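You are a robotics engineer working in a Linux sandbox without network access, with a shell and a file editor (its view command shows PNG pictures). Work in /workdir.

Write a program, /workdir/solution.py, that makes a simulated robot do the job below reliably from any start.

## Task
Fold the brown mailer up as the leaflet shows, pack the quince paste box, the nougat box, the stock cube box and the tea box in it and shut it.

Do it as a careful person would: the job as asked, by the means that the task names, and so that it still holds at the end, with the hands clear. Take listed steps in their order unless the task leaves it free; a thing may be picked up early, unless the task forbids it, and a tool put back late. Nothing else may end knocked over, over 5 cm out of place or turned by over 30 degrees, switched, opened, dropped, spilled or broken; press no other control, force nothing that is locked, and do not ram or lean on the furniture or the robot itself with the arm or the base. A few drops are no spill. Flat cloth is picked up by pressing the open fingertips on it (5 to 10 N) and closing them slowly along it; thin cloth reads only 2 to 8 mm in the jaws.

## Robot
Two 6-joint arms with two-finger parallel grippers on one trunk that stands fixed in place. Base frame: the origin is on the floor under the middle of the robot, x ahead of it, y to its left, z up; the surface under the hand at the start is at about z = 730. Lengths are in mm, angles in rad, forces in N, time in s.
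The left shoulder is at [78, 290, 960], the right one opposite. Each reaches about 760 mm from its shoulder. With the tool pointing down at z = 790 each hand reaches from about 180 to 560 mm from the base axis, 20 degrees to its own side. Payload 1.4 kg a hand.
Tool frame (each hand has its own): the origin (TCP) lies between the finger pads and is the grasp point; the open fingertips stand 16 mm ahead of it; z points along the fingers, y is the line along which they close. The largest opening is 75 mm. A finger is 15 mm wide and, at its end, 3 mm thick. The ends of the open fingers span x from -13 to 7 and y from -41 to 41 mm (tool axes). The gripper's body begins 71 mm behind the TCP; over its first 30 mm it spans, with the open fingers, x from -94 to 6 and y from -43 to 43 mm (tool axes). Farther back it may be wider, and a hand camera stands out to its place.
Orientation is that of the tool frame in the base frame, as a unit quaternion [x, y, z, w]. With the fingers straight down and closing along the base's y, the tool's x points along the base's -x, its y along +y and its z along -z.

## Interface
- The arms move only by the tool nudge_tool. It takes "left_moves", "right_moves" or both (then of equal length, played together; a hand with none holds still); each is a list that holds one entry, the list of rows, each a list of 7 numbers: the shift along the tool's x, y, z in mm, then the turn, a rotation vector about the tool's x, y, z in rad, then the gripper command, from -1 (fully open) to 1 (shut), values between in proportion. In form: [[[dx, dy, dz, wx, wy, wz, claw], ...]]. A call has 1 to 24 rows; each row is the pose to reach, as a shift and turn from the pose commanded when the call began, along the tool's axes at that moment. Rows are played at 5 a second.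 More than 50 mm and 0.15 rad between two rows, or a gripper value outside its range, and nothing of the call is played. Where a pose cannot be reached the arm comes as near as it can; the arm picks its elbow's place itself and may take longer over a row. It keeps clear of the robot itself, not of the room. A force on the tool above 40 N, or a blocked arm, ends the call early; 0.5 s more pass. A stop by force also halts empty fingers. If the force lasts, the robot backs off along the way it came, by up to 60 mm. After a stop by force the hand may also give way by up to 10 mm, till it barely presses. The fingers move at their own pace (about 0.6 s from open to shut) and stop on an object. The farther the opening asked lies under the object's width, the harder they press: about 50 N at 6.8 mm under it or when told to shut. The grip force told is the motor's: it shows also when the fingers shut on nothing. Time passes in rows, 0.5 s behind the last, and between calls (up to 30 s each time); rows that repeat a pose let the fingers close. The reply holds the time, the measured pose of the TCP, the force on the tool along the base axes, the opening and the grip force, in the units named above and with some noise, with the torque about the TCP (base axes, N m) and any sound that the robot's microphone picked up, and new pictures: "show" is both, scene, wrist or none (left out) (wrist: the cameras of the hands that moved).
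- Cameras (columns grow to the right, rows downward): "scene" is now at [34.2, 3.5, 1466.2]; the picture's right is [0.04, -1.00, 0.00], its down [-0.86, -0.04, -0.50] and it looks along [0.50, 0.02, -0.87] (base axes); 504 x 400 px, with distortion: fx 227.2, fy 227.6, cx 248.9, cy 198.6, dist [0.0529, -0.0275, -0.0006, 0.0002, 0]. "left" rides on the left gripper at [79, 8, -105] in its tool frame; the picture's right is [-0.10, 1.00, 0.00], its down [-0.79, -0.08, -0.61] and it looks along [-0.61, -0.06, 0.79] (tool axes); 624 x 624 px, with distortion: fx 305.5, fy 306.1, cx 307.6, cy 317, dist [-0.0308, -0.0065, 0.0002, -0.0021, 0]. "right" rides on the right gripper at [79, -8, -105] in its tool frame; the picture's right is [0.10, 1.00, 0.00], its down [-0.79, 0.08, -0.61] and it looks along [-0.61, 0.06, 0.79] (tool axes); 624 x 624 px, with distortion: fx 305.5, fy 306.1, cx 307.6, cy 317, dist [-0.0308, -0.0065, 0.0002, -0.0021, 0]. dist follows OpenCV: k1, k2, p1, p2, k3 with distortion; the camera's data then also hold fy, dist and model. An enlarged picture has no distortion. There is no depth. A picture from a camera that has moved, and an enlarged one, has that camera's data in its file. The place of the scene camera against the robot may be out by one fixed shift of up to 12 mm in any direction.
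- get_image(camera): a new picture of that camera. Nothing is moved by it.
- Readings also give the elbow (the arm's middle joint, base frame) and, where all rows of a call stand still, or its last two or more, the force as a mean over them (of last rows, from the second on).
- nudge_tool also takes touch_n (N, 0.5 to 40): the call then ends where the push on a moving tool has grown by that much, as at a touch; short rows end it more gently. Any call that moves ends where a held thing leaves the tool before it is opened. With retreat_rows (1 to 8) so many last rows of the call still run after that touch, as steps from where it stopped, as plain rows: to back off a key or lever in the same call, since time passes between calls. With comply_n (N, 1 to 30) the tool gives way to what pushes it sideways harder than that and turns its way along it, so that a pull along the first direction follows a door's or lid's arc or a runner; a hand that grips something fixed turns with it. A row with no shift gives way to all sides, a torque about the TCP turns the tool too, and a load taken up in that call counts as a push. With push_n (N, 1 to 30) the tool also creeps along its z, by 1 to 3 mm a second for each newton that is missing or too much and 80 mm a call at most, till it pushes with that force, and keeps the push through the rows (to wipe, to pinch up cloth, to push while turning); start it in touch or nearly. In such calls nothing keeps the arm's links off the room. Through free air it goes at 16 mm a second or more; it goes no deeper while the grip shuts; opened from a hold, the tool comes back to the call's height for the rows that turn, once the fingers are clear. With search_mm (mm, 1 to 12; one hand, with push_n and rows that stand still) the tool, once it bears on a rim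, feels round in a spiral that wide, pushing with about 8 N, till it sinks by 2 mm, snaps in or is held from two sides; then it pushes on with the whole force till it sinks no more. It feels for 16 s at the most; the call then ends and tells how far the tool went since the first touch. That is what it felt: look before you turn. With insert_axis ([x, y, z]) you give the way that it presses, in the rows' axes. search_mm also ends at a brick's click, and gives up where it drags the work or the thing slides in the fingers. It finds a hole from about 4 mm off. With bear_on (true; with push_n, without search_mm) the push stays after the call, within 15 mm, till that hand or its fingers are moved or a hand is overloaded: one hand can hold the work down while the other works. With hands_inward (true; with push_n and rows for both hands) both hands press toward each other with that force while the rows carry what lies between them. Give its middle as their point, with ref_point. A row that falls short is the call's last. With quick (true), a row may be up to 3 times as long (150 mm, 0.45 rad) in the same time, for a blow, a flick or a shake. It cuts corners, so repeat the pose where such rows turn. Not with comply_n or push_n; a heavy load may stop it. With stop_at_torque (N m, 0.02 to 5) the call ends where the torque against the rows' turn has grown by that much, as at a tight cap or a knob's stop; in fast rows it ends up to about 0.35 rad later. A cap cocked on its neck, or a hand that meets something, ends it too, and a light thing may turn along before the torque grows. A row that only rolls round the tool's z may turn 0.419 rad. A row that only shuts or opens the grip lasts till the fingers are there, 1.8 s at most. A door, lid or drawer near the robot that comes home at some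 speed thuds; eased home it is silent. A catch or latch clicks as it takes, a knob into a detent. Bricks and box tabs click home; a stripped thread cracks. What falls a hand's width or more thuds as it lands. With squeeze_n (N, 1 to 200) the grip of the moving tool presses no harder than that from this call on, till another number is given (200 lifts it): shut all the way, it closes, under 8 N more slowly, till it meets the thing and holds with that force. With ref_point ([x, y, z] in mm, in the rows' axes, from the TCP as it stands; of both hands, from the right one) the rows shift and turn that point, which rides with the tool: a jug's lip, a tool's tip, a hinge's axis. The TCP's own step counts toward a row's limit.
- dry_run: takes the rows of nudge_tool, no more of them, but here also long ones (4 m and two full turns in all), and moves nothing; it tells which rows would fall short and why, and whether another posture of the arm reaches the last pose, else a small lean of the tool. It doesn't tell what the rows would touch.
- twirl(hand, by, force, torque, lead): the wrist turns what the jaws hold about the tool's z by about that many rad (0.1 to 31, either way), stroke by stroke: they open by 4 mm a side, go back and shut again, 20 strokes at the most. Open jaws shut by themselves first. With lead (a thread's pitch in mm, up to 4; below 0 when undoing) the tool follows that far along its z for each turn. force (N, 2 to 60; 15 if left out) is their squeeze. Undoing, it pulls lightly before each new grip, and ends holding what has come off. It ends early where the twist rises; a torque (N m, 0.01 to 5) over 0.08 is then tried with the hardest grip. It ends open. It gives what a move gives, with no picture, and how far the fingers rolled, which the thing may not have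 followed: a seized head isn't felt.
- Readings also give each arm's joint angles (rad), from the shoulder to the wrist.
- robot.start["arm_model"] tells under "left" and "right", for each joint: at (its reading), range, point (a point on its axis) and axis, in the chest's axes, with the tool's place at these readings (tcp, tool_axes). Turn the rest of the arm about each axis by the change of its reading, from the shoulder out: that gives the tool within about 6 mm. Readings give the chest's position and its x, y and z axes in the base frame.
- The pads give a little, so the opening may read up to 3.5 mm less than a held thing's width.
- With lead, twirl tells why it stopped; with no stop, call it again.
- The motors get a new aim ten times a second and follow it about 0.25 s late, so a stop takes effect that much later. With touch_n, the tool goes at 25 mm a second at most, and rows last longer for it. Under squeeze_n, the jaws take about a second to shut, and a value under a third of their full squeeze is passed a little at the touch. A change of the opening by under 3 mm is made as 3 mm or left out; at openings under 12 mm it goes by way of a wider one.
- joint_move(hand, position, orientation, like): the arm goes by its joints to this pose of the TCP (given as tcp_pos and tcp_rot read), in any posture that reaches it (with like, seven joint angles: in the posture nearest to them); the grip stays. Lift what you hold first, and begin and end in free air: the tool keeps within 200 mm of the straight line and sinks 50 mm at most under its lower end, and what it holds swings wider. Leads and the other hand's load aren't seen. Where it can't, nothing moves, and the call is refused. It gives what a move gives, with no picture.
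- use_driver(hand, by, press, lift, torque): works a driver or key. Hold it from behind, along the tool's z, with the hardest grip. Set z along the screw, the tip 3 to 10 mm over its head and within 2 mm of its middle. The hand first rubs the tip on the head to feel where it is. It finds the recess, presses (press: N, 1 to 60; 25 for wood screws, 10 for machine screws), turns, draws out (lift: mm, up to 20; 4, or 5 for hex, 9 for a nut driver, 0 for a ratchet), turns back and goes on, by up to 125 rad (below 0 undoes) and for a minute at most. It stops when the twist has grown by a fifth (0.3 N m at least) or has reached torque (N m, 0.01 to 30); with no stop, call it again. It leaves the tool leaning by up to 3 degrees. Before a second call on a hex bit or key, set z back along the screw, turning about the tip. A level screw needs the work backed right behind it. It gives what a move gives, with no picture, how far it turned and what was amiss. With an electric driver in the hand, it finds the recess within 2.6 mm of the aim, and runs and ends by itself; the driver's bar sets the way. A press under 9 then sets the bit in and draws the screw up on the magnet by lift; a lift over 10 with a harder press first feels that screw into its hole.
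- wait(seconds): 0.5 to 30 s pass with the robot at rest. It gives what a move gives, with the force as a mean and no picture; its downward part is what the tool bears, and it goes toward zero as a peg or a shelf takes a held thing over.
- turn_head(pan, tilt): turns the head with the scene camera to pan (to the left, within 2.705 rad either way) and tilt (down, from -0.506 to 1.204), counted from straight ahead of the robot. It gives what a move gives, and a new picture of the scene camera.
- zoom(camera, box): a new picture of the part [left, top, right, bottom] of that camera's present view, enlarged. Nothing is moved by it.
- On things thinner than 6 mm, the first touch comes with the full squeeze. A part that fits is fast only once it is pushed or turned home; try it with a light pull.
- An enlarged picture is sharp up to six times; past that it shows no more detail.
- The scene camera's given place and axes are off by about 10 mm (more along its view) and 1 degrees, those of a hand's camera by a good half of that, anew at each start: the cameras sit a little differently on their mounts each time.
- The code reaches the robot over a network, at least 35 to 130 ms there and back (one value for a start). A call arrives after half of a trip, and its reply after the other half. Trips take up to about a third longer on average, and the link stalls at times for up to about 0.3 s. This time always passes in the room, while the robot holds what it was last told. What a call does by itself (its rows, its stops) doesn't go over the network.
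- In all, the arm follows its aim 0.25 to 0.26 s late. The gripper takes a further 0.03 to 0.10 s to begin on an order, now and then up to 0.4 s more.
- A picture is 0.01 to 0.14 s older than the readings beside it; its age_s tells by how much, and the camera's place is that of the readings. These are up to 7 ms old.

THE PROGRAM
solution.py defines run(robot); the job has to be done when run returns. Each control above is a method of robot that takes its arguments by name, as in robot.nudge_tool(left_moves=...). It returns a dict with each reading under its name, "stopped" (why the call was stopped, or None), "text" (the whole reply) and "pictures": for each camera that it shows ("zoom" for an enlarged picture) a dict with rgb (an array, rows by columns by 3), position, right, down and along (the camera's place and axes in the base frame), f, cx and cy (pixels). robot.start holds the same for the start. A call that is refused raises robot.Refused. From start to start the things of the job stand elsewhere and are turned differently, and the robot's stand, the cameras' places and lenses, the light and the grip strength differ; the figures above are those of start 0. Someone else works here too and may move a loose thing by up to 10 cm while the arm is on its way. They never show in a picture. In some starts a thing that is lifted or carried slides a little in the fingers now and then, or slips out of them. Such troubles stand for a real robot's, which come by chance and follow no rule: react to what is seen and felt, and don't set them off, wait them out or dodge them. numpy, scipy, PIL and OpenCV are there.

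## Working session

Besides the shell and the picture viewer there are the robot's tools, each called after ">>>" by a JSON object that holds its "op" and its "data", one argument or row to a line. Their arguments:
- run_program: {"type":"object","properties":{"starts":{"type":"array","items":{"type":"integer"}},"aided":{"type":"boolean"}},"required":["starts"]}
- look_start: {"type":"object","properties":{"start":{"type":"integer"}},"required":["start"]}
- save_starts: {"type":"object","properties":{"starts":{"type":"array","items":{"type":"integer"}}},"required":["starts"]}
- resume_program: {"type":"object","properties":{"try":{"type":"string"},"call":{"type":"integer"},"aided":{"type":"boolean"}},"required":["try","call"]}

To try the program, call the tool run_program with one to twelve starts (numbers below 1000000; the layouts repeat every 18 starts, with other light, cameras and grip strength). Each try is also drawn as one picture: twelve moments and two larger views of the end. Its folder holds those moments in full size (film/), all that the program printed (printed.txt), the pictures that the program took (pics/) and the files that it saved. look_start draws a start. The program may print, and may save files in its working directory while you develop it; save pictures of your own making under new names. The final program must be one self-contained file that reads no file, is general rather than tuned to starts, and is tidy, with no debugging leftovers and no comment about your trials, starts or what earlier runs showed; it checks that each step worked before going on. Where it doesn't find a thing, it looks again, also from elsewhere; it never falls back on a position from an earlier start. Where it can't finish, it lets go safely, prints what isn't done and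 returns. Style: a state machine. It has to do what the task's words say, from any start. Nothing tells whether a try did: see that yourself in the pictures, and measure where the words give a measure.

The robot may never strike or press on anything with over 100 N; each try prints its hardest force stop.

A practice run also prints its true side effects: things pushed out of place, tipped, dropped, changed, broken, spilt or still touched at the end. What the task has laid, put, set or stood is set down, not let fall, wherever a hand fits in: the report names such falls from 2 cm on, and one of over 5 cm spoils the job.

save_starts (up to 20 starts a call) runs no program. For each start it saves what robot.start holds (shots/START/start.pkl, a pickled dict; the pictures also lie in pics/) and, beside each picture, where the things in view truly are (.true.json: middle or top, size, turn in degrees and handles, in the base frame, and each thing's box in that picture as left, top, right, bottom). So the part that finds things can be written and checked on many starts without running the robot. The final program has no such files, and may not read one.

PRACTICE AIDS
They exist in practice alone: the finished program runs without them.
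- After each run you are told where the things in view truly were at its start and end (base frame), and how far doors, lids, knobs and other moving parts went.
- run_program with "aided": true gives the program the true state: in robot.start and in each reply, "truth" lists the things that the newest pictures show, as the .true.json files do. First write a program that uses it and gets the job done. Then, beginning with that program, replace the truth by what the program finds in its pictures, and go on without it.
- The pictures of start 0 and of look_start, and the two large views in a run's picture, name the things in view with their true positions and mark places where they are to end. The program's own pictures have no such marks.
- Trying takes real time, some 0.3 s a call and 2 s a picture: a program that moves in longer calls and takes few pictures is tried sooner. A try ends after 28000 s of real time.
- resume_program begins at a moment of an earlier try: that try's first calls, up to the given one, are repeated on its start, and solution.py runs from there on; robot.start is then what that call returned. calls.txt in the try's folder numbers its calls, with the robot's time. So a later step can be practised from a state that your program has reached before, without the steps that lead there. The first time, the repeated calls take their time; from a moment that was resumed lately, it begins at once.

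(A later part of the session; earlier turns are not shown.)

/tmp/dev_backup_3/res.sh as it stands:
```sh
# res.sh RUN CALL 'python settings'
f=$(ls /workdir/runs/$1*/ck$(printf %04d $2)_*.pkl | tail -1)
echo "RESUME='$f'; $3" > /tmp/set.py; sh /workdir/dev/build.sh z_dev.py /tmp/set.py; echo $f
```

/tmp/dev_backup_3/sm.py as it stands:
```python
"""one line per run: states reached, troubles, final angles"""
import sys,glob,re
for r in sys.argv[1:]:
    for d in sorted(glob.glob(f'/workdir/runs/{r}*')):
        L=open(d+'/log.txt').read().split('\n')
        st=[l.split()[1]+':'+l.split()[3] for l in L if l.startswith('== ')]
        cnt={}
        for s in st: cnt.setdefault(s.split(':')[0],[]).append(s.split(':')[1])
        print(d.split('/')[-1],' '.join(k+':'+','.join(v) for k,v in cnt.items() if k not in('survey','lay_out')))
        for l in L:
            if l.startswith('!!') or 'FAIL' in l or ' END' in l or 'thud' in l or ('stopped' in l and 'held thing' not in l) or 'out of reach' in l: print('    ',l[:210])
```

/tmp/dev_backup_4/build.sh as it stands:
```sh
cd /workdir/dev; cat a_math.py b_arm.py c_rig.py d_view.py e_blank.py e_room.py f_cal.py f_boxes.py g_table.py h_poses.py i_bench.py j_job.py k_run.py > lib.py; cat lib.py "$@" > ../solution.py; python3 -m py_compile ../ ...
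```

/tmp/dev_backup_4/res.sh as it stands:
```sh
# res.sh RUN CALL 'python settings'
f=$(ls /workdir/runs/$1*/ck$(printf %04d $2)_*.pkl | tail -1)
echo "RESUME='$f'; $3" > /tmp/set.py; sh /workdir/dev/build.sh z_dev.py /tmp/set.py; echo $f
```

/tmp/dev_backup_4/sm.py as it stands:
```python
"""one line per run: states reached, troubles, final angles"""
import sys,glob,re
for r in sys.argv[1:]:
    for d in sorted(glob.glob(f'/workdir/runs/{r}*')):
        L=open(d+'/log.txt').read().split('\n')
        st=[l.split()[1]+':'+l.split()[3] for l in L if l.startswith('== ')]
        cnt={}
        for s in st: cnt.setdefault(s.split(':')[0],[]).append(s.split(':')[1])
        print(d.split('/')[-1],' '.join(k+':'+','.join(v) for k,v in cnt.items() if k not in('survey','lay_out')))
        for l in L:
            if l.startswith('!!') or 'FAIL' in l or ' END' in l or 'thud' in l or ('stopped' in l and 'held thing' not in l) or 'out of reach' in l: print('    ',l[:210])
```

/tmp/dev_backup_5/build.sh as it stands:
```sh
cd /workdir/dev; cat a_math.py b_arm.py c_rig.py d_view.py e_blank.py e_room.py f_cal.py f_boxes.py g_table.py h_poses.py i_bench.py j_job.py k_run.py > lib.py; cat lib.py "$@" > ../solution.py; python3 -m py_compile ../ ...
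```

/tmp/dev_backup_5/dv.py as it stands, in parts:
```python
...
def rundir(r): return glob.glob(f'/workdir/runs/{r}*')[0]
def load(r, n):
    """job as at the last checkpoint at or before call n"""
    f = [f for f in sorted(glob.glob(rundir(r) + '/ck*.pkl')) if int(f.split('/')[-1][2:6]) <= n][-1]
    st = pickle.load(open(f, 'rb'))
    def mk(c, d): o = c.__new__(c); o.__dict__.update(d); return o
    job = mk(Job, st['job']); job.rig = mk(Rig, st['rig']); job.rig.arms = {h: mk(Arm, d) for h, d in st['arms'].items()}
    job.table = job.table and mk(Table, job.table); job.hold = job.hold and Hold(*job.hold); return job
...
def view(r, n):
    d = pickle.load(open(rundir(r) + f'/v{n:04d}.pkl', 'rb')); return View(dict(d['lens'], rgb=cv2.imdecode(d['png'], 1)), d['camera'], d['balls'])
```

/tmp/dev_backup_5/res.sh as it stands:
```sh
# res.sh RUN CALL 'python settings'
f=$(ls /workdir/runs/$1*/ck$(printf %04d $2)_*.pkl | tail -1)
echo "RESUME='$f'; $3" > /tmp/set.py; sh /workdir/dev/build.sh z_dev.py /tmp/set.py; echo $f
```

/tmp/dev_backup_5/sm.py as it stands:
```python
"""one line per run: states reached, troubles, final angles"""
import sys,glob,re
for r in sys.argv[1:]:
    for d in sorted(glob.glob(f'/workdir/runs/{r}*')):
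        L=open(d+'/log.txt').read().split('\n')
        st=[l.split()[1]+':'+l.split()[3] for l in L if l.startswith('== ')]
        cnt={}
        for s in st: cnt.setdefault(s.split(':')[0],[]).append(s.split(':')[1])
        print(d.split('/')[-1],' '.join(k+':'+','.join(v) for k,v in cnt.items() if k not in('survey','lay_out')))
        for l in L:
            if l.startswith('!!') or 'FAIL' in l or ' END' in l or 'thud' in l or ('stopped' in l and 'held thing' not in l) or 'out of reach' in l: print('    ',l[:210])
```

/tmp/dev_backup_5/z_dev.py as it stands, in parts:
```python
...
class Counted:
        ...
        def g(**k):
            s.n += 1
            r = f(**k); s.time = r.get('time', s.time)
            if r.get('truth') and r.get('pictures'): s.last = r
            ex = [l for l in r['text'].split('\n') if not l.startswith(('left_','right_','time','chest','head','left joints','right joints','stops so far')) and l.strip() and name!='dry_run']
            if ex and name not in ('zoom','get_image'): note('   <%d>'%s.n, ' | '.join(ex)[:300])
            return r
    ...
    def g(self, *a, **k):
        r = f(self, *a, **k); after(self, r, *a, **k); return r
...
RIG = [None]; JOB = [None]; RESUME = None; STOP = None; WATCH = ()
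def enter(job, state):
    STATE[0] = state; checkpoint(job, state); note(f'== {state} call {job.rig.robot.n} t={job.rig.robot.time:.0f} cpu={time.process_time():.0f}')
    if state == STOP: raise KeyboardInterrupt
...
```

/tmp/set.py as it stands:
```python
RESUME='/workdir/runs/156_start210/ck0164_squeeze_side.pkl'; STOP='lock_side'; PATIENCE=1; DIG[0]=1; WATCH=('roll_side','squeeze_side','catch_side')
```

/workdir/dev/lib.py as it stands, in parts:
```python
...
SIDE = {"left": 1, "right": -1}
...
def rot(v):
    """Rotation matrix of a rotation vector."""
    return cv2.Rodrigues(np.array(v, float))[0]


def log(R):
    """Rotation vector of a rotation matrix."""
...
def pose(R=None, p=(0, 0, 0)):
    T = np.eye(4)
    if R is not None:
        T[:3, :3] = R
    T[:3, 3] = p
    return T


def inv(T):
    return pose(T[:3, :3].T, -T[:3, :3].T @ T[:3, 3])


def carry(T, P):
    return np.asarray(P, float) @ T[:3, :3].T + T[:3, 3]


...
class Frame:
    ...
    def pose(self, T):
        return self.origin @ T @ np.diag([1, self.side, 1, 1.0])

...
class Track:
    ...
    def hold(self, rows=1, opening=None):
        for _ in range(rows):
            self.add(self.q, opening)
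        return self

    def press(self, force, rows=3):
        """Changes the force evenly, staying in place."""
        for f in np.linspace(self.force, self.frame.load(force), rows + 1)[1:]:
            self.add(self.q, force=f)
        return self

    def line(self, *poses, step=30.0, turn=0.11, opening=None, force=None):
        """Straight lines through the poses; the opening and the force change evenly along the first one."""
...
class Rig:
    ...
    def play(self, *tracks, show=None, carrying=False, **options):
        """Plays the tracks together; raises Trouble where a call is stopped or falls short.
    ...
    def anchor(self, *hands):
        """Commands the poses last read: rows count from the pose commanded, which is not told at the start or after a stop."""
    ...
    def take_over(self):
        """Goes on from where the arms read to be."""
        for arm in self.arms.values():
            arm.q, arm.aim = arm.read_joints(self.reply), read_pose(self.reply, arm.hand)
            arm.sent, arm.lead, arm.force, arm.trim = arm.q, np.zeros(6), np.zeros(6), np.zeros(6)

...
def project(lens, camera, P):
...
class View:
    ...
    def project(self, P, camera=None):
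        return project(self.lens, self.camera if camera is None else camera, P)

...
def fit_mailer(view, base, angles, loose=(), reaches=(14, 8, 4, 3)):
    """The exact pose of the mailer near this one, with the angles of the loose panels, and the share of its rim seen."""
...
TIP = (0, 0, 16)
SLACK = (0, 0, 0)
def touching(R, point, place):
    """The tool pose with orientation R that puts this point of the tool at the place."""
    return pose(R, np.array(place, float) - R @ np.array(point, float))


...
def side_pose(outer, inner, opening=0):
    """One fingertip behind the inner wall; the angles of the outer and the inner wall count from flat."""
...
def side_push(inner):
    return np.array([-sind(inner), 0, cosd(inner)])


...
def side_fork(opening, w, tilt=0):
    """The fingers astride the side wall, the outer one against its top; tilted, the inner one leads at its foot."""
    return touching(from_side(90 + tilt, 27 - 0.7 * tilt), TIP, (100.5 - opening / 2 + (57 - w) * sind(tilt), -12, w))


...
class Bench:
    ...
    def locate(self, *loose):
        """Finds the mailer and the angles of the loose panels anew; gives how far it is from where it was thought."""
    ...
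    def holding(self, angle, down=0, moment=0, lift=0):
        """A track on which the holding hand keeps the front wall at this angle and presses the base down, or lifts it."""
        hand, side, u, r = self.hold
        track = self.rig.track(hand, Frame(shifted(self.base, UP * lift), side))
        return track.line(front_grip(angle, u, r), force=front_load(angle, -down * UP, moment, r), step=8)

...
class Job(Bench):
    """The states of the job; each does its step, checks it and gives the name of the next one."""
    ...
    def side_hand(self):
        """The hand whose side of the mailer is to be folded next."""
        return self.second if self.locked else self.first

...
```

View /tmp/m.png

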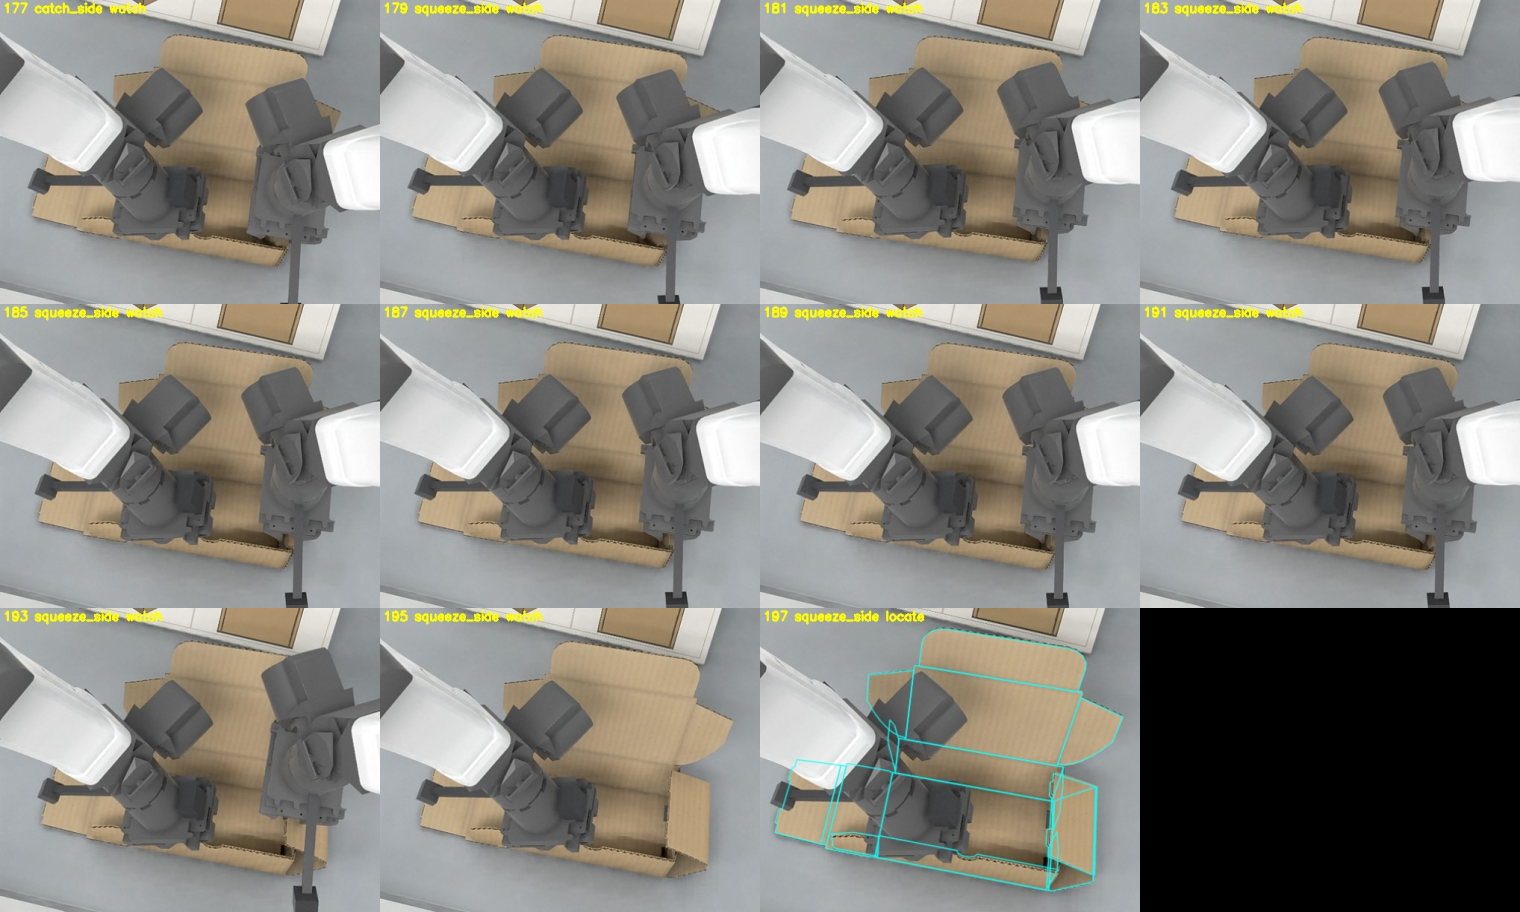

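```bash
cd /workdir/dev; sed -n '178,200p' ../runs/159_start210/calls.txt | tr '\n' ';'; ls ../runs/159_start210/ck*; grep -n "def touching" -A8 *.py | grep -v "^lib\|^s.py" ; grep -n "def from_side" -A6 h_poses.py; grep -n "def front_grip" -A22 h_poses.py; grep -n "SLOT\|ear\"\|inner" e_blank.py | head -20
```

```text
178 391.2 s nudge_tool;179 394.8 s nudge_tool;180 394.9 s zoom;181 396.2 s zoom;182 397.3 s wait;183 398.3 s joint_move;184 399.1 s joint_move;185 400.1 s nudge_tool;186 400.2 s zoom;187 401.5 s zoom;188 402.9 s nudge_tool;189 403.0 s zoom;190 406.5 s nudge_tool;191 406.6 s zoom;192 412.7 s nudge_tool;193 414.9 s nudge_tool;194 415.1 s zoom;195 416.5 s nudge_tool;196 416.7 s zoom;197 420.8 s nudge_tool;198 420.9 s zoom;199 425.6 s nudge_tool;200 425.7 s zoom;../runs/159_start210/ck0164_recover.pkl
../runs/159_start210/ck0172_catch_side.pkl
../runs/159_start210/ck0177_squeeze_side.pkl
../runs/159_start210/ck0198_recover.pkl
../runs/159_start210/ck0206_catch_side.pkl
../runs/159_start210/ck0211_squeeze_side.pkl
h_poses.py:11:def touching(R, point, place):
h_poses.py-12-    """The tool pose with orientation R that puts this point of the tool at the place."""
h_poses.py-13-    return pose(R, np.array(place, float) - R @ np.array(point, float))
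h_poses.py-14-
h_poses.py-15-
h_poses.py-16-def tilted(azimuth, tilt, roll=0.0):
h_poses.py-17-    """The tool pointing down, tilted toward the azimuth and then rolled about its own z."""
h_poses.py-18-    return rot(np.array([sind(azimuth), -cosd(azimuth), 0]) * math.radians(tilt)) @ DOWN @ rot([0, 0, math.radians(roll)])
h_poses.py-19-
--
26:def from_side(pitch, yaw):
27-    """The tool coming from the right, pitched down, its tail swung toward the front by yaw, its camera in front."""
28-    return axes(np.array([-cosd(pitch), 0, -sind(pitch)]), x=np.array([0, -1.0, 0])) @ rot([0, -math.radians(yaw), 0])
29-
30-
31-def slope(angle):
32-    """The direction that rises toward the front by this angle."""
58:def front_grip(angle, u, r=24, tilt=0):
59-    """The front wall pinched r from its crease; the angles of the wall and the base count from the table."""
60-    return touching(facing(slope(angle), 27), TIP, np.array([u, 56.5, 0]) + 113 * slope(tilt) + r * slope(angle))
61-
62-
63-def front_load(angle, force, moment=0, r=24):
64-    """The load at the pinch that brings this force and this folding moment to the front crease."""
65-    return np.r_[force, np.cross(-r * slope(angle), force) - moment * U]
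66-
67-
68-def base_load(tilt, inward, lifting):
69-    """The force along the tilted base, toward the back crease, and across it."""
70-    return lifting * slope(tilt + 90) - inward * slope(tilt)
71-
72-
73-def prop_pose(angle, off=-6.5):
74-    """The shut fingertips on the inside of the back ear, to bend it backward: low down, or the wall would give instead."""
75-    out, inward = swung(angle, 44, off)
76-    R = from_side(37, np.interp(-angle, (60, 140), (0, -25)))
77-    return touching(R, (0, 0, 14), (95 + out, 60 - inward, np.interp(-angle, (0, 14, 50, 100), (7, 5, 5, 12))))
78-
79-
80-def ear_pose(end, wall, angle, off=6.5):
22:    inner = [(162.2, 53.6), (217, 50.6), (217, 40.3), (219.9, 38), (219.9, 20.5), (217, 18.3)]
31:        panels[hand + " front ear"] = ("front", (95 * s, 0), (0, -s), mirror(ear, s, -1))
32:        panels[hand + " back ear"] = ("back", (95 * s, 0), (0, -s), mirror(ear, s))
35:        for name, half in ((" outer", outer), (" top", top), (" inner", inner)):
```

```bash
cd /workdir/dev; sed -n 8,40p e_blank.py; cat > /tmp/x.py <<'E'
def squeeze_side(self):
    rig, hand = self.rig, self.side_hand()
    rig.clicks = 0
    rig.play(self.track(hand).line(side_fork(25, 27, 4), opening=25, force=SLACK, step=8).hold(2))
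    rig.play(self.track(hand).hold(1, 0).line(side_fork(13, 24, 7), step=2).hold(5), squeeze_n=21)
    for v in VAR:
        if rig.clicks > 1: break
        v(self, rig, hand)
    return 'lock_side'
Job.squeeze_side = lambda self: (enter(self, 'squeeze_side'), squeeze_side(self))[1]
def plain(push=14, down=25, sq=16):
    def f(self, rig, hand):
        track = self.track(hand).press((push, 0, 0)).press((push, 1.5, -10), 2).press((push, 3.3, -down), 8)
        rig.play(track.hold(1).press(SLACK), squeeze_n=sq)
    return f
def rocked(T, a):
    return touching(rot(U * math.radians(a)) @ T[:3, :3], TIP, carry(T, TIP))
def rock(push=14, down=25, sq=16, a=8):
    def f(self, rig, hand):
        T = side_fork(13, 24, 7)
        track = self.track(hand).press((push, 0, 0)).press((push, 1.5, -10), 2).press((push, 3.3, -down), 6)
        track.line(rocked(T, a), rocked(T, -a), T, turn=0.05)
        rig.play(track.hold(1).press(SLACK), squeeze_n=sq)
    return f
E
cat > ex2.sh <<'E'
# ex2.sh RUN CKCALL 'settings' 'after'
f=$(ls /workdir/runs/$1/ck$(printf %04d $2)_*.pkl | tail -1)
echo "RESUME='$f'; $3" > /tmp/set.py; echo "$4" > /tmp/set2.py; sh /workdir/dev/build.sh z_dev.py /tmp/set.py /tmp/x.py /tmp/set2.py; echo $f
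E
cat > sq.sh <<'E'
d=$(ls -dt /workdir/runs/*_start* | head -1); echo $d; grep -v agree $d/log.txt | sed -E 's/[lr]:0 w=2\.[0-9]\/[0-9]* (lag=\[[^]]*\]) F=\[[^]]*\]/H\1/; s/the commanded pose.*//; s/ (lid|[LR][bf]e|[LR]wing)=[-0-9.]*//g; s/ [LR][a-z]*=-?[0-9]\.[0-9]\b//g; s/squeeze_side//' | cut -c1-150
E
sh ex2.sh 159_start210 177 "STOP='lock_side'; DIG[0]=1; WATCH=('squeeze_side',)" "VAR=[rock(), rock(), rock(a=12)]"
```

```text
    return [(a * u, b * v) for a, b in points]


def make_panels():
    """name: (parent, point on the crease, crease axis, outline), with u to the right and v toward the lid.

    The crease between base and back wall stays on the table, and the angles of both are counted from the table."""
    ear = [(95, 59.5), (143.5, 59.5), (147.2, 63.2), (147.2, 95.2), (122.3, 109.3), (95, 110.8)]
    wing = [(87.5, 116.5), (95.5, 117.8), (103.3, 121.5), (109.8, 126.8), (119.5, 137.4), (127.5, 149),
            (135.2, 163.6), (135.2, 200.5), (87.5, 216.8)]
    tuck = [(82.5, 223.3), (82.5, 253), (81.2, 260.5), (75.2, 269), (68.4, 273), (60, 274.6)]
    front = [(95, -56.5), (95, -112.9), (10.8, -112.9), (8.8, -106.8), (4, -102.5)]
    outer = [(98.2, 56.5), (104, 57.9), (155.4, 57.9)]
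    top = [(155.4, 53.6), (162.2, 53.6)]
    inner = [(162.2, 53.6), (217, 50.6), (217, 40.3), (219.9, 38), (219.9, 20.5), (217, 18.3)]
    panels = {
        "base": (None, (0, 56.5), (-1, 0), [(-98.2, -56.5), (98.2, -56.5), (98.2, 56.5), (-98.2, 56.5)]),
        "front": ("base", (0, -56.5), (-1, 0), front + mirror(front, -1)[::-1]),
        "back": (None, (0, 56.5), (1, 0), [(-95, 56.5), (95, 56.5), (95, 113.8), (-95, 113.8)]),
        "lid": ("back", (0, 113.8), (1, 0), [(-87.5, 113.8), (87.5, 113.8), (87.5, 223.3), (-87.5, 223.3)]),
        "tuck": ("lid", (0, 223.3), (1, 0), tuck + mirror(tuck, -1)[::-1])}
    for hand, side in SIDE.items():
        s = -side
        panels[hand + " front ear"] = ("front", (95 * s, 0), (0, -s), mirror(ear, s, -1))
        panels[hand + " back ear"] = ("back", (95 * s, 0), (0, -s), mirror(ear, s))
        panels[hand + " wing"] = ("lid", (87.1 * s, 0), (0, -s), mirror(wing, s))
        parent = "base"
        for name, half in ((" outer", outer), (" top", top), (" inner", inner)):
            panels[hand + name] = (parent, (half[0][0] * s, 0), (0, -s), mirror(half, s) + mirror(half, s, -1)[::-1])
            parent = hand + name
    return panels


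/workdir/runs/159_start210/ck0177_squeeze_side.pkl
```

>>> {"op": "resume_program", "data": {
  "try": "159_start210",
  "call": 194,
  "aided": true
}}

```text
start 210: the program ran to its end; ended at 446 s after 14 calls; force stops 0; side effects: ob box is still touched; ob box front is still touched; ob box right side is still touched; ob box right inner is still touched; picture: runs/160_start210/film.png
truly, at the start (base frame, mm): brown mailer middle [519.0, 24.0, 732.0], turned 49.0 degrees; quince paste box middle [614.0, 389.0, 739.0], turned 148.0 degrees; brown mailer inside top [516.0, 26.0, 733.0], turned 49.0 degrees; nougat box middle [420.0, -191.0, 739.0], turned -179.0 degrees; stock cube box middle [472.0, 487.0, 739.0], turned 33.0 degrees; tea box middle [624.0, -183.0, 739.0], turned -166.0 degrees; brown mailer right lid wing middle [462.0, 216.0, 732.0], turned to 0.0 degrees (shut 90.0, open 0.0); brown mailer tuck flap middle [332.0, 187.0, 731.0], turned to 0.0 degrees (shut 90.0, open 0.0); brown mailer lid middle [392.0, 134.0, 732.0], turned to 0.0 degrees (shut 90.0, open 0.0); brown mailer right back ear middle [535.0, 169.0, 732.0], turned to 0.0 degrees (shut 90.0, open 0.0); brown mailer back wall middle [455.0, 79.0, 732.0], turned to -0.0 degrees (shut 90.0, open 0.0); brown mailer left lid wing middle [321.0, 53.0, 732.0], turned to 0.0 degrees (shut 90.0, open 0.0); brown mailer right outer wall middle [603.0, 119.0, 732.0], turned to 0.0 degrees (shut 90.0, open 0.0); brown mailer right wall top middle [624.0, 143.0, 732.0], turned to 0.0 degrees (shut 90.0, open 0.0); brown mailer left back ear middle [378.0, -12.0, 732.0], turned to 0.0 degrees (shut 90.0, open 0.0); brown mailer right inner wall middle [644.0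, 167.0, 732.0], turned to 0.0 degrees (shut 90.0, open 0.0)
truly, at the end (base frame, mm): brown mailer middle [432.0, -20.0, 733.0], turned -88.0 degrees; brown mailer inside top [436.0, -20.0, 735.0], turned -88.0 degrees; nougat box middle [496.0, -435.0, 739.0], turned -179.0 degrees; tea box middle [366.0, -438.0, 739.0], turned -178.0 degrees; brown mailer right front ear middle [401.0, -115.0, 763.0], turned to 90.0 degrees (shut 90.0, open 0.0); brown mailer right outer wall middle [434.0, -117.0, 764.0], turned to 90.4 degrees (shut 90.0, open 0.0); brown mailer right inner wall middle [434.0, -111.0, 766.0], turned to 110.3 degrees (shut 90.0, open 0.0); brown mailer right wall top middle [434.0, -113.0, 793.0], turned to 69.8 degrees (shut 90.0, open 0.0); brown mailer left front ear middle [370.0, 99.0, 758.0], turned to 0.0 degrees (shut 90.0, open 0.0); brown mailer front wall middle [373.0, -21.0, 761.0], turned to 85.7 degrees (shut 90.0, open 0.0); brown mailer right back ear middle [470.0, -113.0, 765.0], turned to 90.0 degrees (shut 90.0, open 0.0); brown mailer left outer wall middle [428.0, 107.0, 732.0], turned to 0.9 degrees (shut 90.0, open 0.0); brown mailer left wall top middle [427.0, 139.0, 732.0], turned to 0.4 degrees (shut 90.0, open 0.0); brown mailer back wall middle [492.0, -17.0, 763.0], turned to 82.9 degrees (shut 90.0, open 0.0); brown mailer right lid wing middle [506.0, -124.0, 848.0], turned to -1.2 degrees (shut 90.0, open 0.0); brown mailer left inner wall middle [426.0, 170.0, 732.0], turned to 0.0 degrees (shut 90.0, open 0.0)
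truly, parts that move: brown mailer right lid wing turns from 90 (shut) to 0 (open) degrees: 0 at the start, -1.2 to 0 on the way, -1.2 at the end; brown mailer tuck flap turns from 90 (shut) to 0 (open) degrees: 0 at the start, 0 to 0 on the way, 0 at the end; brown mailer lid turns from 90 (shut) to 0 (open) degrees: 0 at the start, -0.7 to 0 on the way, -0.7 at the end; brown mailer right back ear turns from 90 (shut) to 0 (open) degrees: 0 at the start, 0 to 91 on the way, 90 at the end; brown mailer back wall turns from 90 (shut) to 0 (open) degrees: -0 at the start, -0 to 82.9 on the way, 82.9 at the end; brown mailer left lid wing turns from 90 (shut) to 0 (open) degrees: 0 at the start, 0 to 0.1 on the way, 0.1 at the end; brown mailer right outer wall turns from 90 (shut) to 0 (open) degrees: 0 at the start, 0 to 90.5 on the way, 90.4 at the end; brown mailer right wall top turns from 90 (shut) to 0 (open) degrees: 0 at the start, 0 to 73.4 on the way, 69.8 at the end
```

```bash
cd /workdir/dev; sh sq.sh
```

```text
/workdir/runs/160_start210
==  call 177 t=0 cpu=1
[178]    Hlag=[-1 -4 -3] r:4 w=24.8/2 lag=[  1 -15  -5] F=[ 0 -4  0]
[179]   watch [430.0, -4.0, 732.0] -88.0 1 back=79.7 front=87.2 Rinner=110.1 Router=89.4 Rtop=51.8
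[180]    Hlag=[-2 -3 -3] r:10 w=10.4/23 lag=[-2 -9 -2] F=[ 2 -5  0]
[181]   watch [433.0, -2.0, 732.0] -86.0 1 back=81.1 front=87.1 Rinner=121.2 Router=90.5 Rtop=58.2
[183]   f Hlag=[ 3 -1 -3] r:27 w=11.5/16 lag=[  2 -10 -10] F=[ 1  1 -4]
[184]   watch [433.0, -8.0, 732.0] -87.0 0 back=82.4 front=86.1 Rinner=112.8 Router=90.4 Rtop=67.1
[186]   f Hlag=[ 6 -1 -3] r:27 w=11.8/13 lag=[  6 -12 -14] F=[ 3  1 -5]
[187]   watch [433.0, -13.0, 732.0] -87.0 0 back=82.8 front=85.5 Rinner=108.2 Router=90.4 Rtop=71.9
[189]   f Hlag=[11  0 -3] r:34 w=11.8/12 lag=[ 11 -13 -14] F=[ 3  4 -4]
[190]   watch [432.0, -20.0, 733.0] -88.0 1 back=82.9 front=85.7 Rinner=110.2 Router=90.4 Rtop=69.8
== lock_side call 190 t=446 cpu=1
[191] END [432.0, -20.0, 733.0] -88.0 1 back=82.9 front=85.7 Rinner=110.2 Router=90.4 Rtop=69.8
time 445.5
```

```bash
cd /workdir/dev; grep -n "def slot_key" -A6 h_poses.py; grep -n -i "slot" e_blank.py d_view.py a_math.py f_cal.py | head; cat > t.py <<'E'
from dv import *
job=load('156_start210',28)
# rectified picture of the slots from a calibration view
for n in (7,8,9,10,11,12,13,14,18,19,20,21,22,23):
    try: v=view('156_start210',n)
    except Exception: continue
    if 'dist' not in v.lens: continue
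    print(n, np.linalg.norm(v.camera[:3,3]-carry(job.base,(90,0,0))), np.linalg.norm(v.camera[:3,3]-carry(job.base,(-90,0,0))))
v=view('156_start210',111) if 0 else None
import glob
fs=sorted(glob.glob(rundir('156_start210')+'/v*.pkl')); print([f[-8:-4] for f in fs][:60])
E
python3 t.py
```

```text
41:def slot_key(v, lean, flip, du=0.0, w=-0.4):
42-    """One fingertip in a slot of the base."""
43-    R = axes(np.array([lean * sind(9), 0, -cosd(9)]), x=np.array([0, -flip, 0.0]))
44-    return touching(R, (0, -np.sign(R[2, 1]) * 8.4, 16), (91.7 + du, v, w))
45-
46-
47-def back_pin(w):
7 438.6296086899039 389.54239947789074
8 355.5096475507783 418.306882727935
9 405.1683144522593 437.1215706188434
10 387.93955272020366 356.892537405012
12 353.3424824747698 251.93450696936586
13 413.94738967490986 298.75757407278013
14 316.6290048481526 320.99612664403696
18 447.19460487332003 351.84198379902983
19 397.2825686111739 271.25368052017353
20 446.3741048685787 280.98300311019653
21 409.1680894030889 263.81216544784075
23 336.38314796035775 319.6465611735096
['0004', '0005', '0006', '0007', '0008', '0009', '0010', '0012', '0013', '0014', '0015', '0017', '0018', '0019', '0020', '0021', '0023', '0024', '0025', '0027', '0028', '0029', '0030', '0031', '0032', '0033', '0034', '0035', '0036', '0037', '0044', '0045', '0046', '0047', '0048', '0049', '0050', '0051', '0052', '0059', '0060', '0061', '0062', '0063', '0064', '0065', '0066', '0067', '0074', '0075', '0076', '0077', '0078', '0079', '0080', '0081', '0082', '0084', '0089', '0090']
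```

```bash
cd /workdir/dev; cat > t.py <<'E'
from dv import *
job=load('156_start210',28); ims=[]
for n in (12,13,19,20,21):
    v=view('156_start210',n)
    base,_,_=fit_mailer(v, job.base, {}, ())
    us=np.arange(80,105,0.1); vs=np.arange(-50,50,0.25)
    U_,V_=np.meshgrid(us,vs); P=np.c_[-U_.ravel(),V_.ravel(),np.full(U_.size,1.4)]
    xy=v.project(carry(base,P)).astype('f4').reshape(*U_.shape,2)
    im=cv2.remap(v.rgb,xy[...,0],xy[...,1],cv2.INTER_CUBIC); g=im.astype(float).sum(2)
    prof=g[(np.abs(np.abs(vs)-29.5)<6)].mean(0); ref=g[np.abs(vs)<10].mean(0); r=prof/ref
    lo=us[r<(r.min()+1)/2]; pv=g[:,np.abs(us-lo.mean())<1].mean(1); lv=vs[(pv<(pv.min()+np.median(pv))/2)&(vs>0)]
    print(n, carry(inv(base),v.camera[:3,3]), lo.min(), lo.max(), lv.min(), lv.max())
E
python3 t.py
```

```text
12 [-171.35   95.78  216.94] 88.39999999999952 92.2999999999993 25.5 46.5
13 [-230.39  224.95  143.23] 89.09999999999948 92.1999999999993 26.75 48.25
19 [-244.6   -70.97  221.04] 94.89999999999915 101.89999999999876 17.75 38.5
20 [-352.46    1.98  138.68] 94.39999999999918 99.2999999999989 17.0 39.75
21 [-260.56   62.12  129.05] 82.69999999999985 104.49999999999861 27.5 29.0
```

```bash
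cd /workdir/dev; sh ex2.sh 159_start210 177 "STOP='lock_side'; DIG[0]=1; WATCH=('squeeze_side',)" "VAR=[rock(12,28,21,10), rock(12,30,26,10), rock(8,32,30,12)]"
```

```text
/workdir/runs/159_start210/ck0177_squeeze_side.pkl
```

>>> {"op": "resume_program", "data": {
  "try": "159_start210",
  "call": 194,
  "aided": true
}}

```text
start 210: the program ran to its end; ended at 447 s after 14 calls; force stops 0; side effects: ob box is still touched; ob box front is still touched; ob box right side is still touched; ob box right inner is still touched; picture: runs/161_start210/film.png
truly, at the start (base frame, mm): brown mailer middle [519.0, 24.0, 732.0], turned 49.0 degrees; quince paste box middle [614.0, 389.0, 739.0], turned 148.0 degrees; brown mailer inside top [516.0, 26.0, 733.0], turned 49.0 degrees; nougat box middle [420.0, -191.0, 739.0], turned -179.0 degrees; stock cube box middle [472.0, 487.0, 739.0], turned 33.0 degrees; tea box middle [624.0, -183.0, 739.0], turned -166.0 degrees; brown mailer right lid wing middle [462.0, 216.0, 732.0], turned to 0.0 degrees (shut 90.0, open 0.0); brown mailer tuck flap middle [332.0, 187.0, 731.0], turned to 0.0 degrees (shut 90.0, open 0.0); brown mailer lid middle [392.0, 134.0, 732.0], turned to 0.0 degrees (shut 90.0, open 0.0); brown mailer right back ear middle [535.0, 169.0, 732.0], turned to 0.0 degrees (shut 90.0, open 0.0); brown mailer back wall middle [455.0, 79.0, 732.0], turned to -0.0 degrees (shut 90.0, open 0.0); brown mailer left lid wing middle [321.0, 53.0, 732.0], turned to 0.0 degrees (shut 90.0, open 0.0); brown mailer right outer wall middle [603.0, 119.0, 732.0], turned to 0.0 degrees (shut 90.0, open 0.0); brown mailer right wall top middle [624.0, 143.0, 732.0], turned to 0.0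 degrees (shut 90.0, open 0.0); brown mailer left back ear middle [378.0, -12.0, 732.0], turned to 0.0 degrees (shut 90.0, open 0.0); brown mailer right inner wall middle [644.0, 167.0, 732.0], turned to 0.0 degrees (shut 90.0, open 0.0)
truly, at the end (base frame, mm): brown mailer middle [430.0, -11.0, 737.0], turned -88.0 degrees; brown mailer inside top [434.0, -11.0, 738.0], turned -88.0 degrees; nougat box middle [496.0, -435.0, 739.0], turned -179.0 degrees; tea box middle [366.0, -438.0, 739.0], turned -178.0 degrees; brown mailer right front ear middle [399.0, -107.0, 764.0], turned to 89.9 degrees (shut 90.0, open 0.0); brown mailer right outer wall middle [432.0, -109.0, 767.0], turned to 90.4 degrees (shut 90.0, open 0.0); brown mailer right inner wall middle [431.0, -103.0, 769.0], turned to 110.3 degrees (shut 90.0, open 0.0); brown mailer right wall top middle [430.0, -105.0, 796.0], turned to 69.7 degrees (shut 90.0, open 0.0); brown mailer left front ear middle [368.0, 107.0, 758.0], turned to 0.0 degrees (shut 90.0, open 0.0); brown mailer front wall middle [372.0, -13.0, 761.0], turned to 88.6 degrees (shut 90.0, open 0.0); brown mailer right back ear middle [467.0, -105.0, 770.0], turned to 90.0 degrees (shut 90.0, open 0.0); brown mailer left outer wall middle [427.0, 116.0, 735.0], turned to 1.7 degrees (shut 90.0, open 0.0); brown mailer left wall top middle [426.0, 147.0, 736.0], turned to 0.4 degrees (shut 90.0, open 0.0); brown mailer back wall middle [489.0, -9.0, 769.0], turned to 82.7 degrees (shut 90.0, open 0.0); brown mailer right lid wing middle [499.0, -115.0, 855.0], turned to -1.2 degrees (shut 90.0, open 0.0); brown mailer left inner wall middle [424.0, 179.0, 736.0], turned to 0.0 degrees (shut 90.0, open 0.0)
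truly, parts that move: brown mailer right lid wing turns from 90 (shut) to 0 (open) degrees: 0 at the start, -1.2 to 0 on the way, -1.2 at the end; brown mailer tuck flap turns from 90 (shut) to 0 (open) degrees: 0 at the start, 0 to 0 on the way, 0 at the end; brown mailer lid turns from 90 (shut) to 0 (open) degrees: 0 at the start, 0 to 0 on the way, 0 at the end; brown mailer right back ear turns from 90 (shut) to 0 (open) degrees: 0 at the start, 0 to 90 on the way, 90 at the end; brown mailer back wall turns from 90 (shut) to 0 (open) degrees: -0 at the start, -0 to 82.8 on the way, 82.7 at the end; brown mailer left lid wing turns from 90 (shut) to 0 (open) degrees: 0 at the start, 0 to 0 on the way, 0 at the end; brown mailer right outer wall turns from 90 (shut) to 0 (open) degrees: 0 at the start, 0 to 90.5 on the way, 90.4 at the end; brown mailer right wall top turns from 90 (shut) to 0 (open) degrees: 0 at the start, 0 to 71.2 on the way, 69.7 at the end
```

```bash
cd /workdir/dev; sh sq.sh
```

```text
/workdir/runs/161_start210
==  call 177 t=0 cpu=0
[178]    Hlag=[-1 -4 -3] r:4 w=24.8/2 lag=[  1 -15  -5] F=[ 0 -4  0]
[179]   watch [430.0, -4.0, 732.0] -88.0 1 back=79.7 front=87.2 Rinner=110.1 Router=89.4 Rtop=51.8
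[180]    Hlag=[-2 -3 -3] r:10 w=10.4/23 lag=[-2 -9 -2] F=[ 2 -5  0]
[181]   watch [433.0, -2.0, 732.0] -86.0 1 back=81.1 front=87.1 Rinner=121.2 Router=90.5 Rtop=58.2
[183]   f Hlag=[ 1 -2 -3] r:30 w=10.4/21 lag=[  0 -10 -10] F=[ 2  2 -4]
[184]   watch [433.0, -6.0, 732.0] -86.0 0 back=82.3 front=86.4 Rinner=113.7 Router=90.5 Rtop=66.2
[186]   f Hlag=[ 4 -2 -2] r:30 w=10.0/23 lag=[  3 -13 -14] F=[ 5  0 -2]
[187]   watch [432.0, -10.0, 734.0] -88.0 1 back=82.8 front=86.4 Rinner=109.1 Router=90.5 Rtop=71.0
[189]   f Hlag=[ 4 -2 -3] r:34 w=9.2/27 lag=[  3 -16 -14] F=[ 2  3 -2]
[190]   watch [430.0, -11.0, 737.0] -88.0 4 back=82.7 front=88.6 Rinner=110.3 Router=90.4 Rtop=69.8
== lock_side call 190 t=447 cpu=1
[191] END [430.0, -11.0, 737.0] -88.0 4 back=82.7 front=88.6 Rinner=110.3 Router=90.4 Rtop=69.7
time 447.0
```

```bash
cd /workdir/dev; python3 sm.py 151_start207 151_start202| cut -c1-260; sh res.sh 151_start207 170 "STOP='lock_side'; DIG[0]=1; WATCH=('squeeze_side',); FINE={'squeeze_side':5}"
```

```text
151_start207 calibrate:6,17 clear:30,45,60,75,86,101 place:109,118 lift:119 walls:128 prop:137 ears:147,201 raise_side:162,215 roll_side:169,222 squeeze_side:170,223 lock_side:179,231 pack:254,269,284,299,323 wings:323,343,362 tuck:362 crease:367 shut:374
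     [390] END [412.0, -2.0, 731.0] -92.0 0 Lfe=90 Linner=88 Louter=90 Ltop=91 Rbe=90 Rfe=90 Rinner=87 Router=90 Rtop=92 Rwing=89
151_start202 calibrate:6,17 clear:30,45,60,75,94 place:102,110,117 lift:118 walls:127 prop:136 ears:146,196 raise_side:161,210 roll_side:168,217 squeeze_side:169,218 lock_side:177,229 pack:252,267,282,297,321 wings:321,341,360 tuck:360 crease:365 shut:369
        <221> heard: click, click | stopped in row 14 (right hand): the force on the tool passed its limit at 40 N (the readings are from after the stop); the commanded pose is now the measured one
     [385] END [405.0, -4.0, 731.0] -91.0 0 Lfe=90 Linner=88 Louter=90 Ltop=91 Rbe=90 Rfe=90 Rinner=87 Router=90 Rtop=92 Rwing=89
/workdir/runs/151_start207/ck0170_squeeze_side.pkl
```

>>> {"op": "resume_program", "data": {
  "try": "151_start207",
  "call": 170,
  "aided": true
}}

```text
start 207: the program ran to its end; ended at 363 s after 34 calls; force stops 0; side effects: ob box front is still touched; picture: runs/162_start207/film.png
truly, at the start (base frame, mm): brown mailer middle [422.0, -60.0, 731.0], turned 111.0 degrees; quince paste box middle [368.0, 378.0, 739.0], turned -107.0 degrees; brown mailer inside top [419.0, -62.0, 733.0], turned 111.0 degrees; nougat box middle [358.0, -353.0, 739.0], turned 50.0 degrees; stock cube box middle [237.0, 290.0, 739.0], turned 176.0 degrees; tea box middle [539.0, -371.0, 739.0], turned 19.0 degrees; brown mailer left back ear middle [387.0, -202.0, 731.0], turned to 0.0 degrees (shut 90.0, open 0.0); brown mailer left lid wing middle [302.0, -221.0, 731.0], turned to 0.0 degrees (shut 90.0, open 0.0); brown mailer left outer wall middle [468.0, -179.0, 731.0], turned to -0.0 degrees (shut 90.0, open 0.0); brown mailer left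 wall top middle [479.0, -209.0, 731.0], turned to 0.0 degrees (shut 90.0, open 0.0); brown mailer left inner wall middle [490.0, -238.0, 731.0], turned to 0.0 degrees (shut 90.0, open 0.0); brown mailer back wall middle [343.0, -91.0, 731.0], turned to -0.0 degrees (shut 90.0, open 0.0); brown mailer lid middle [265.0, -120.0, 731.0], turned to -0.0 degrees (shut 90.0, open 0.0); brown mailer right back ear middle [302.0, 22.0, 731.0], turned to 0.0 degrees (shut 90.0, open 0.0); brown mailer right inner wall middle [355.0, 117.0, 731.0], turned to 0.0 degrees (shut 90.0, open 0.0); brown mailer right wall top middle [366.0, 88.0, 731.0], turned to 0.0 degrees (shut 90.0, open 0.0)
truly, at the end (base frame, mm): brown mailer middle [428.0, -5.0, 733.0], turned -91.0 degrees; quince paste box middle [361.0, 434.0, 739.0], turned 180.0 degrees; brown mailer inside top [432.0, -5.0, 734.0], turned -91.0 degrees; nougat box middle [545.0, -437.0, 739.0], turned 0.0 degrees; stock cube box middle [483.0, 431.0, 739.0], turned 180.0 degrees; tea box middle [414.0, -440.0, 739.0], turned -1.0 degrees; brown mailer right front ear middle [367.0, -123.0, 759.0], turned to 0.0 degrees (shut 90.0, open 0.0); brown mailer front wall middle [369.0, -3.0, 760.0], turned to 87.6 degrees (shut 90.0, open 0.0); brown mailer right outer wall middle [424.0, -132.0, 733.0], turned to 0.7 degrees (shut 90.0, open 0.0); brown mailer right wall top middle [424.0, -163.0, 733.0], turned to 0.7 degrees (shut 90.0, open 0.0); brown mailer back wall middle [485.0, -6.0, 762.0], turned to 87.8 degrees (shut 90.0, open 0.0); brown mailer right back ear middle [503.0, -115.0, 760.0], turned to -56.7 degrees (shut 90.0, open 0.0); brown mailer right inner wall middle [423.0, -195.0, 734.0], turned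 to 0.5 degrees (shut 90.0, open 0.0); brown mailer right lid wing middle [485.0, -114.0, 847.0], turned to 0.1 degrees (shut 90.0, open 0.0); brown mailer lid middle [487.0, -6.0, 846.0], turned to -1.2 degrees (shut 90.0, open 0.0); brown mailer left inner wall middle [429.0, 87.0, 763.0], turned to 101.7 degrees (shut 90.0, open 0.0)
truly, parts that move: brown mailer left back ear turns from 90 (shut) to 0 (open) degrees: 0 at the start, 0 to 90.4 on the way, 89.5 at the end; brown mailer left lid wing turns from 90 (shut) to 0 (open) degrees: 0 at the start, -1.3 to 0.3 on the way, -1.2 at the end; brown mailer left outer wall turns from 90 (shut) to 0 (open) degrees: -0 at the start, -2.1 to 90.5 on the way, 89.6 at the end; brown mailer left wall top turns from 90 (shut) to 0 (open) degrees: 0 at the start, 0 to 79.6 on the way, 77.4 at the end; brown mailer left inner wall turns from 90 (shut) to 0 (open) degrees: 0 at the start, 0 to 111.9 on the way, 101.7 at the end; brown mailer back wall turns from 90 (shut) to 0 (open) degrees: -0 at the start, -0.1 to 138.3 on the way, 87.8 at the end; brown mailer lid turns from 90 (shut) to 0 (open) degrees: -0 at the start, -1.3 to 3.1 on the way, -1.2 at the end; brown mailer right back ear turns from 90 (shut) to 0 (open) degrees: 0 at the start, -97.2 to 0.1 on the way, -56.7 at the end
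```

```bash
cd /workdir/dev; sh sq.sh | head -36
```

```text
/workdir/runs/162_start207
==  call 170 t=0 cpu=1
[171]    l:4 w=23.5/1 lag=[ -1 -11  -4] F=[-2 -3  0] Hlag=[ 2 -5 -4]
[172]   watch [429.0, -13.0, 732.0] -93.0 0 back=82.3 front=86.7 Linner=88.0 Louter=88.8 Ltop=76.3
[173]    l:5 w=10.2/31 lag=[ 3 -5  0] F=[-4 -5  1] Hlag=[ 2 -4 -4]
[174]   watch [431.0, -16.0, 732.0] -94.0 0 front=86.6 Linner=111.9 Louter=90.5 Ltop=68.1
[175]    l:5 w=10.2/31 lag=[ 3 -5  0] F=[-3 -5  1] Hlag=[ 3 -4 -4]
[176]   watch [431.0, -16.0, 732.0] -94.0 0 front=86.6 Linner=111.9 Louter=90.5 Ltop=68.1
[177]    l:5 w=11.6/17 lag=[ -9 -10  -3] F=[11 -3 12] Hlag=[-1 -3 -4]
[178]   watch [431.0, -9.0, 731.0] -93.0 0 front=86.1 Linner=111.2 Louter=90.4 Ltop=68.8
[179]    l:5 w=11.6/19 lag=[-10 -13  -6] F=[11 -3 18] Hlag=[-1 -3 -4]
[180]   watch [431.0, -9.0, 731.0] -93.0 0 front=86.0 Linner=107.1 Louter=90.4 Ltop=73.1
[181]    l:5 w=11.2/18 lag=[ -7 -11  -4] F=[ 6 -4 14] Hlag=[-1 -3 -4]
[182]   watch [431.0, -9.0, 731.0] -93.0 0 front=85.9 Linner=103.4 Louter=90.4 Ltop=76.9
[183]    l:2 w=11.2/18 lag=[-1 -9 -2] F=[-5 -2  2] Hlag=[-1 -3 -4]
[184]   watch [431.0, -9.0, 732.0] -93.0 0 front=85.9 Linner=103.5 Louter=90.4 Ltop=76.7
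[185]    l:5 w=12.2/18 lag=[-14 -12  -4] F=[13 -3 12] Hlag=[-5 -3 -5]
[186]   watch [430.0, -4.0, 731.0] -92.0 0 front=85.7 Linner=103.2 Louter=90.4 Ltop=77.1
[187]    l:5 w=12.2/18 lag=[-15 -15  -7] F=[13 -3 22] Hlag=[-5 -3 -5]
[188]   watch [430.0, -4.0, 731.0] -92.0 0 front=85.6 Linner=101.7 Louter=90.4 Ltop=78.7
   <189> heard: click, click
[189]    l:5 w=11.9/16 lag=[-12 -12  -7] F=[ 8 -4 18] Hlag=[-5 -3 -5]
[190]   watch [430.0, -4.0, 731.0] -92.0 0 front=85.6 Linner=100.8 Louter=90.4 Ltop=79.6
[191]    l:2 w=11.9/16 lag=[ -5 -10  -4] F=[-5 -3  0] Hlag=[-5 -3 -4]
[192]   watch [430.0, -4.0, 732.0] -93.0 0 front=85.8 Linner=100.8 Louter=90.4 Ltop=79.6
[193]    l:5 w=29.9/0 lag=[-3 -3 -3] F=[ 1  1 -1] Hlag=[-4 -4 -5]
[194]   watch [428.0, -4.0, 733.0] -91.0 1 front=87.6 Linner=101.7 Louter=89.6 Ltop=77.4
[195]   park l:5 w=74.8/0 lag=[-1  0  1] F=[-1 -1 -1] Hlag=[-4 -4 -5]
[196]   watch [428.0, -4.0, 733.0] -91.0 1 back=87.8 front=87.5
[197]   park l:5 w=74.8/0 lag=[ 1 -1 -1] F=[ 0 -2 -2] Hlag=[-3 -4 -5]
[198]   watch [428.0, -4.0, 733.0] -91.0 1 back=87.8 front=87.5
[199]   park l:4 w=74.8/0 lag=[-2  1  0] F=[-2  3  1] Hlag=[-3 -4 -5]
[200]   watch [428.0, -5.0, 733.0] -91.0 1 back=87.8 front=87.5
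[202]   locate [421.7  -2.3] turn -0.8 d=0.3 share=0.92 left outer=90 back=87 | true [428.0, -5.0, 733.0] -91.0 1 back=87.8 front=87.6
[203]   locate [421.5  -2. ] turn -0.8 d=0.3 share=0.90 back=86 | true [428.0, -5.0, 733.0] -91.0 1 back=87.8 front=87.6
== lock_side call 203 t=362 cpu=3
```

```bash
cd /workdir/dev; cat > /tmp/x.py <<'E'
_restore = restore
def restore(robot, path):
    job, state = _restore(robot, path); RIG[0], JOB[0] = job.rig, job; rig = job.rig
    if FIX:
        rig.reply = robot.start; job.locate('back', 'lid'); rig.anchor(*SIDE); rig.take_over()
        rig.play(job.holding(86, 13, 200).hold(1), job.track('right').line(side_pose(90, 104), force=1.9 * side_push(110)).hold(1)); job.locate('back', 'lid')
    return job, state
FIX = False
E
sh ex2.sh 156_start210 163 "STOP='squeeze_side'; DIG[0]=1; WATCH=('roll_side',); FINE={'roll_side':3}" "FIX=True"
```

```text
/workdir/runs/156_start210/ck0163_roll_side.pkl
```

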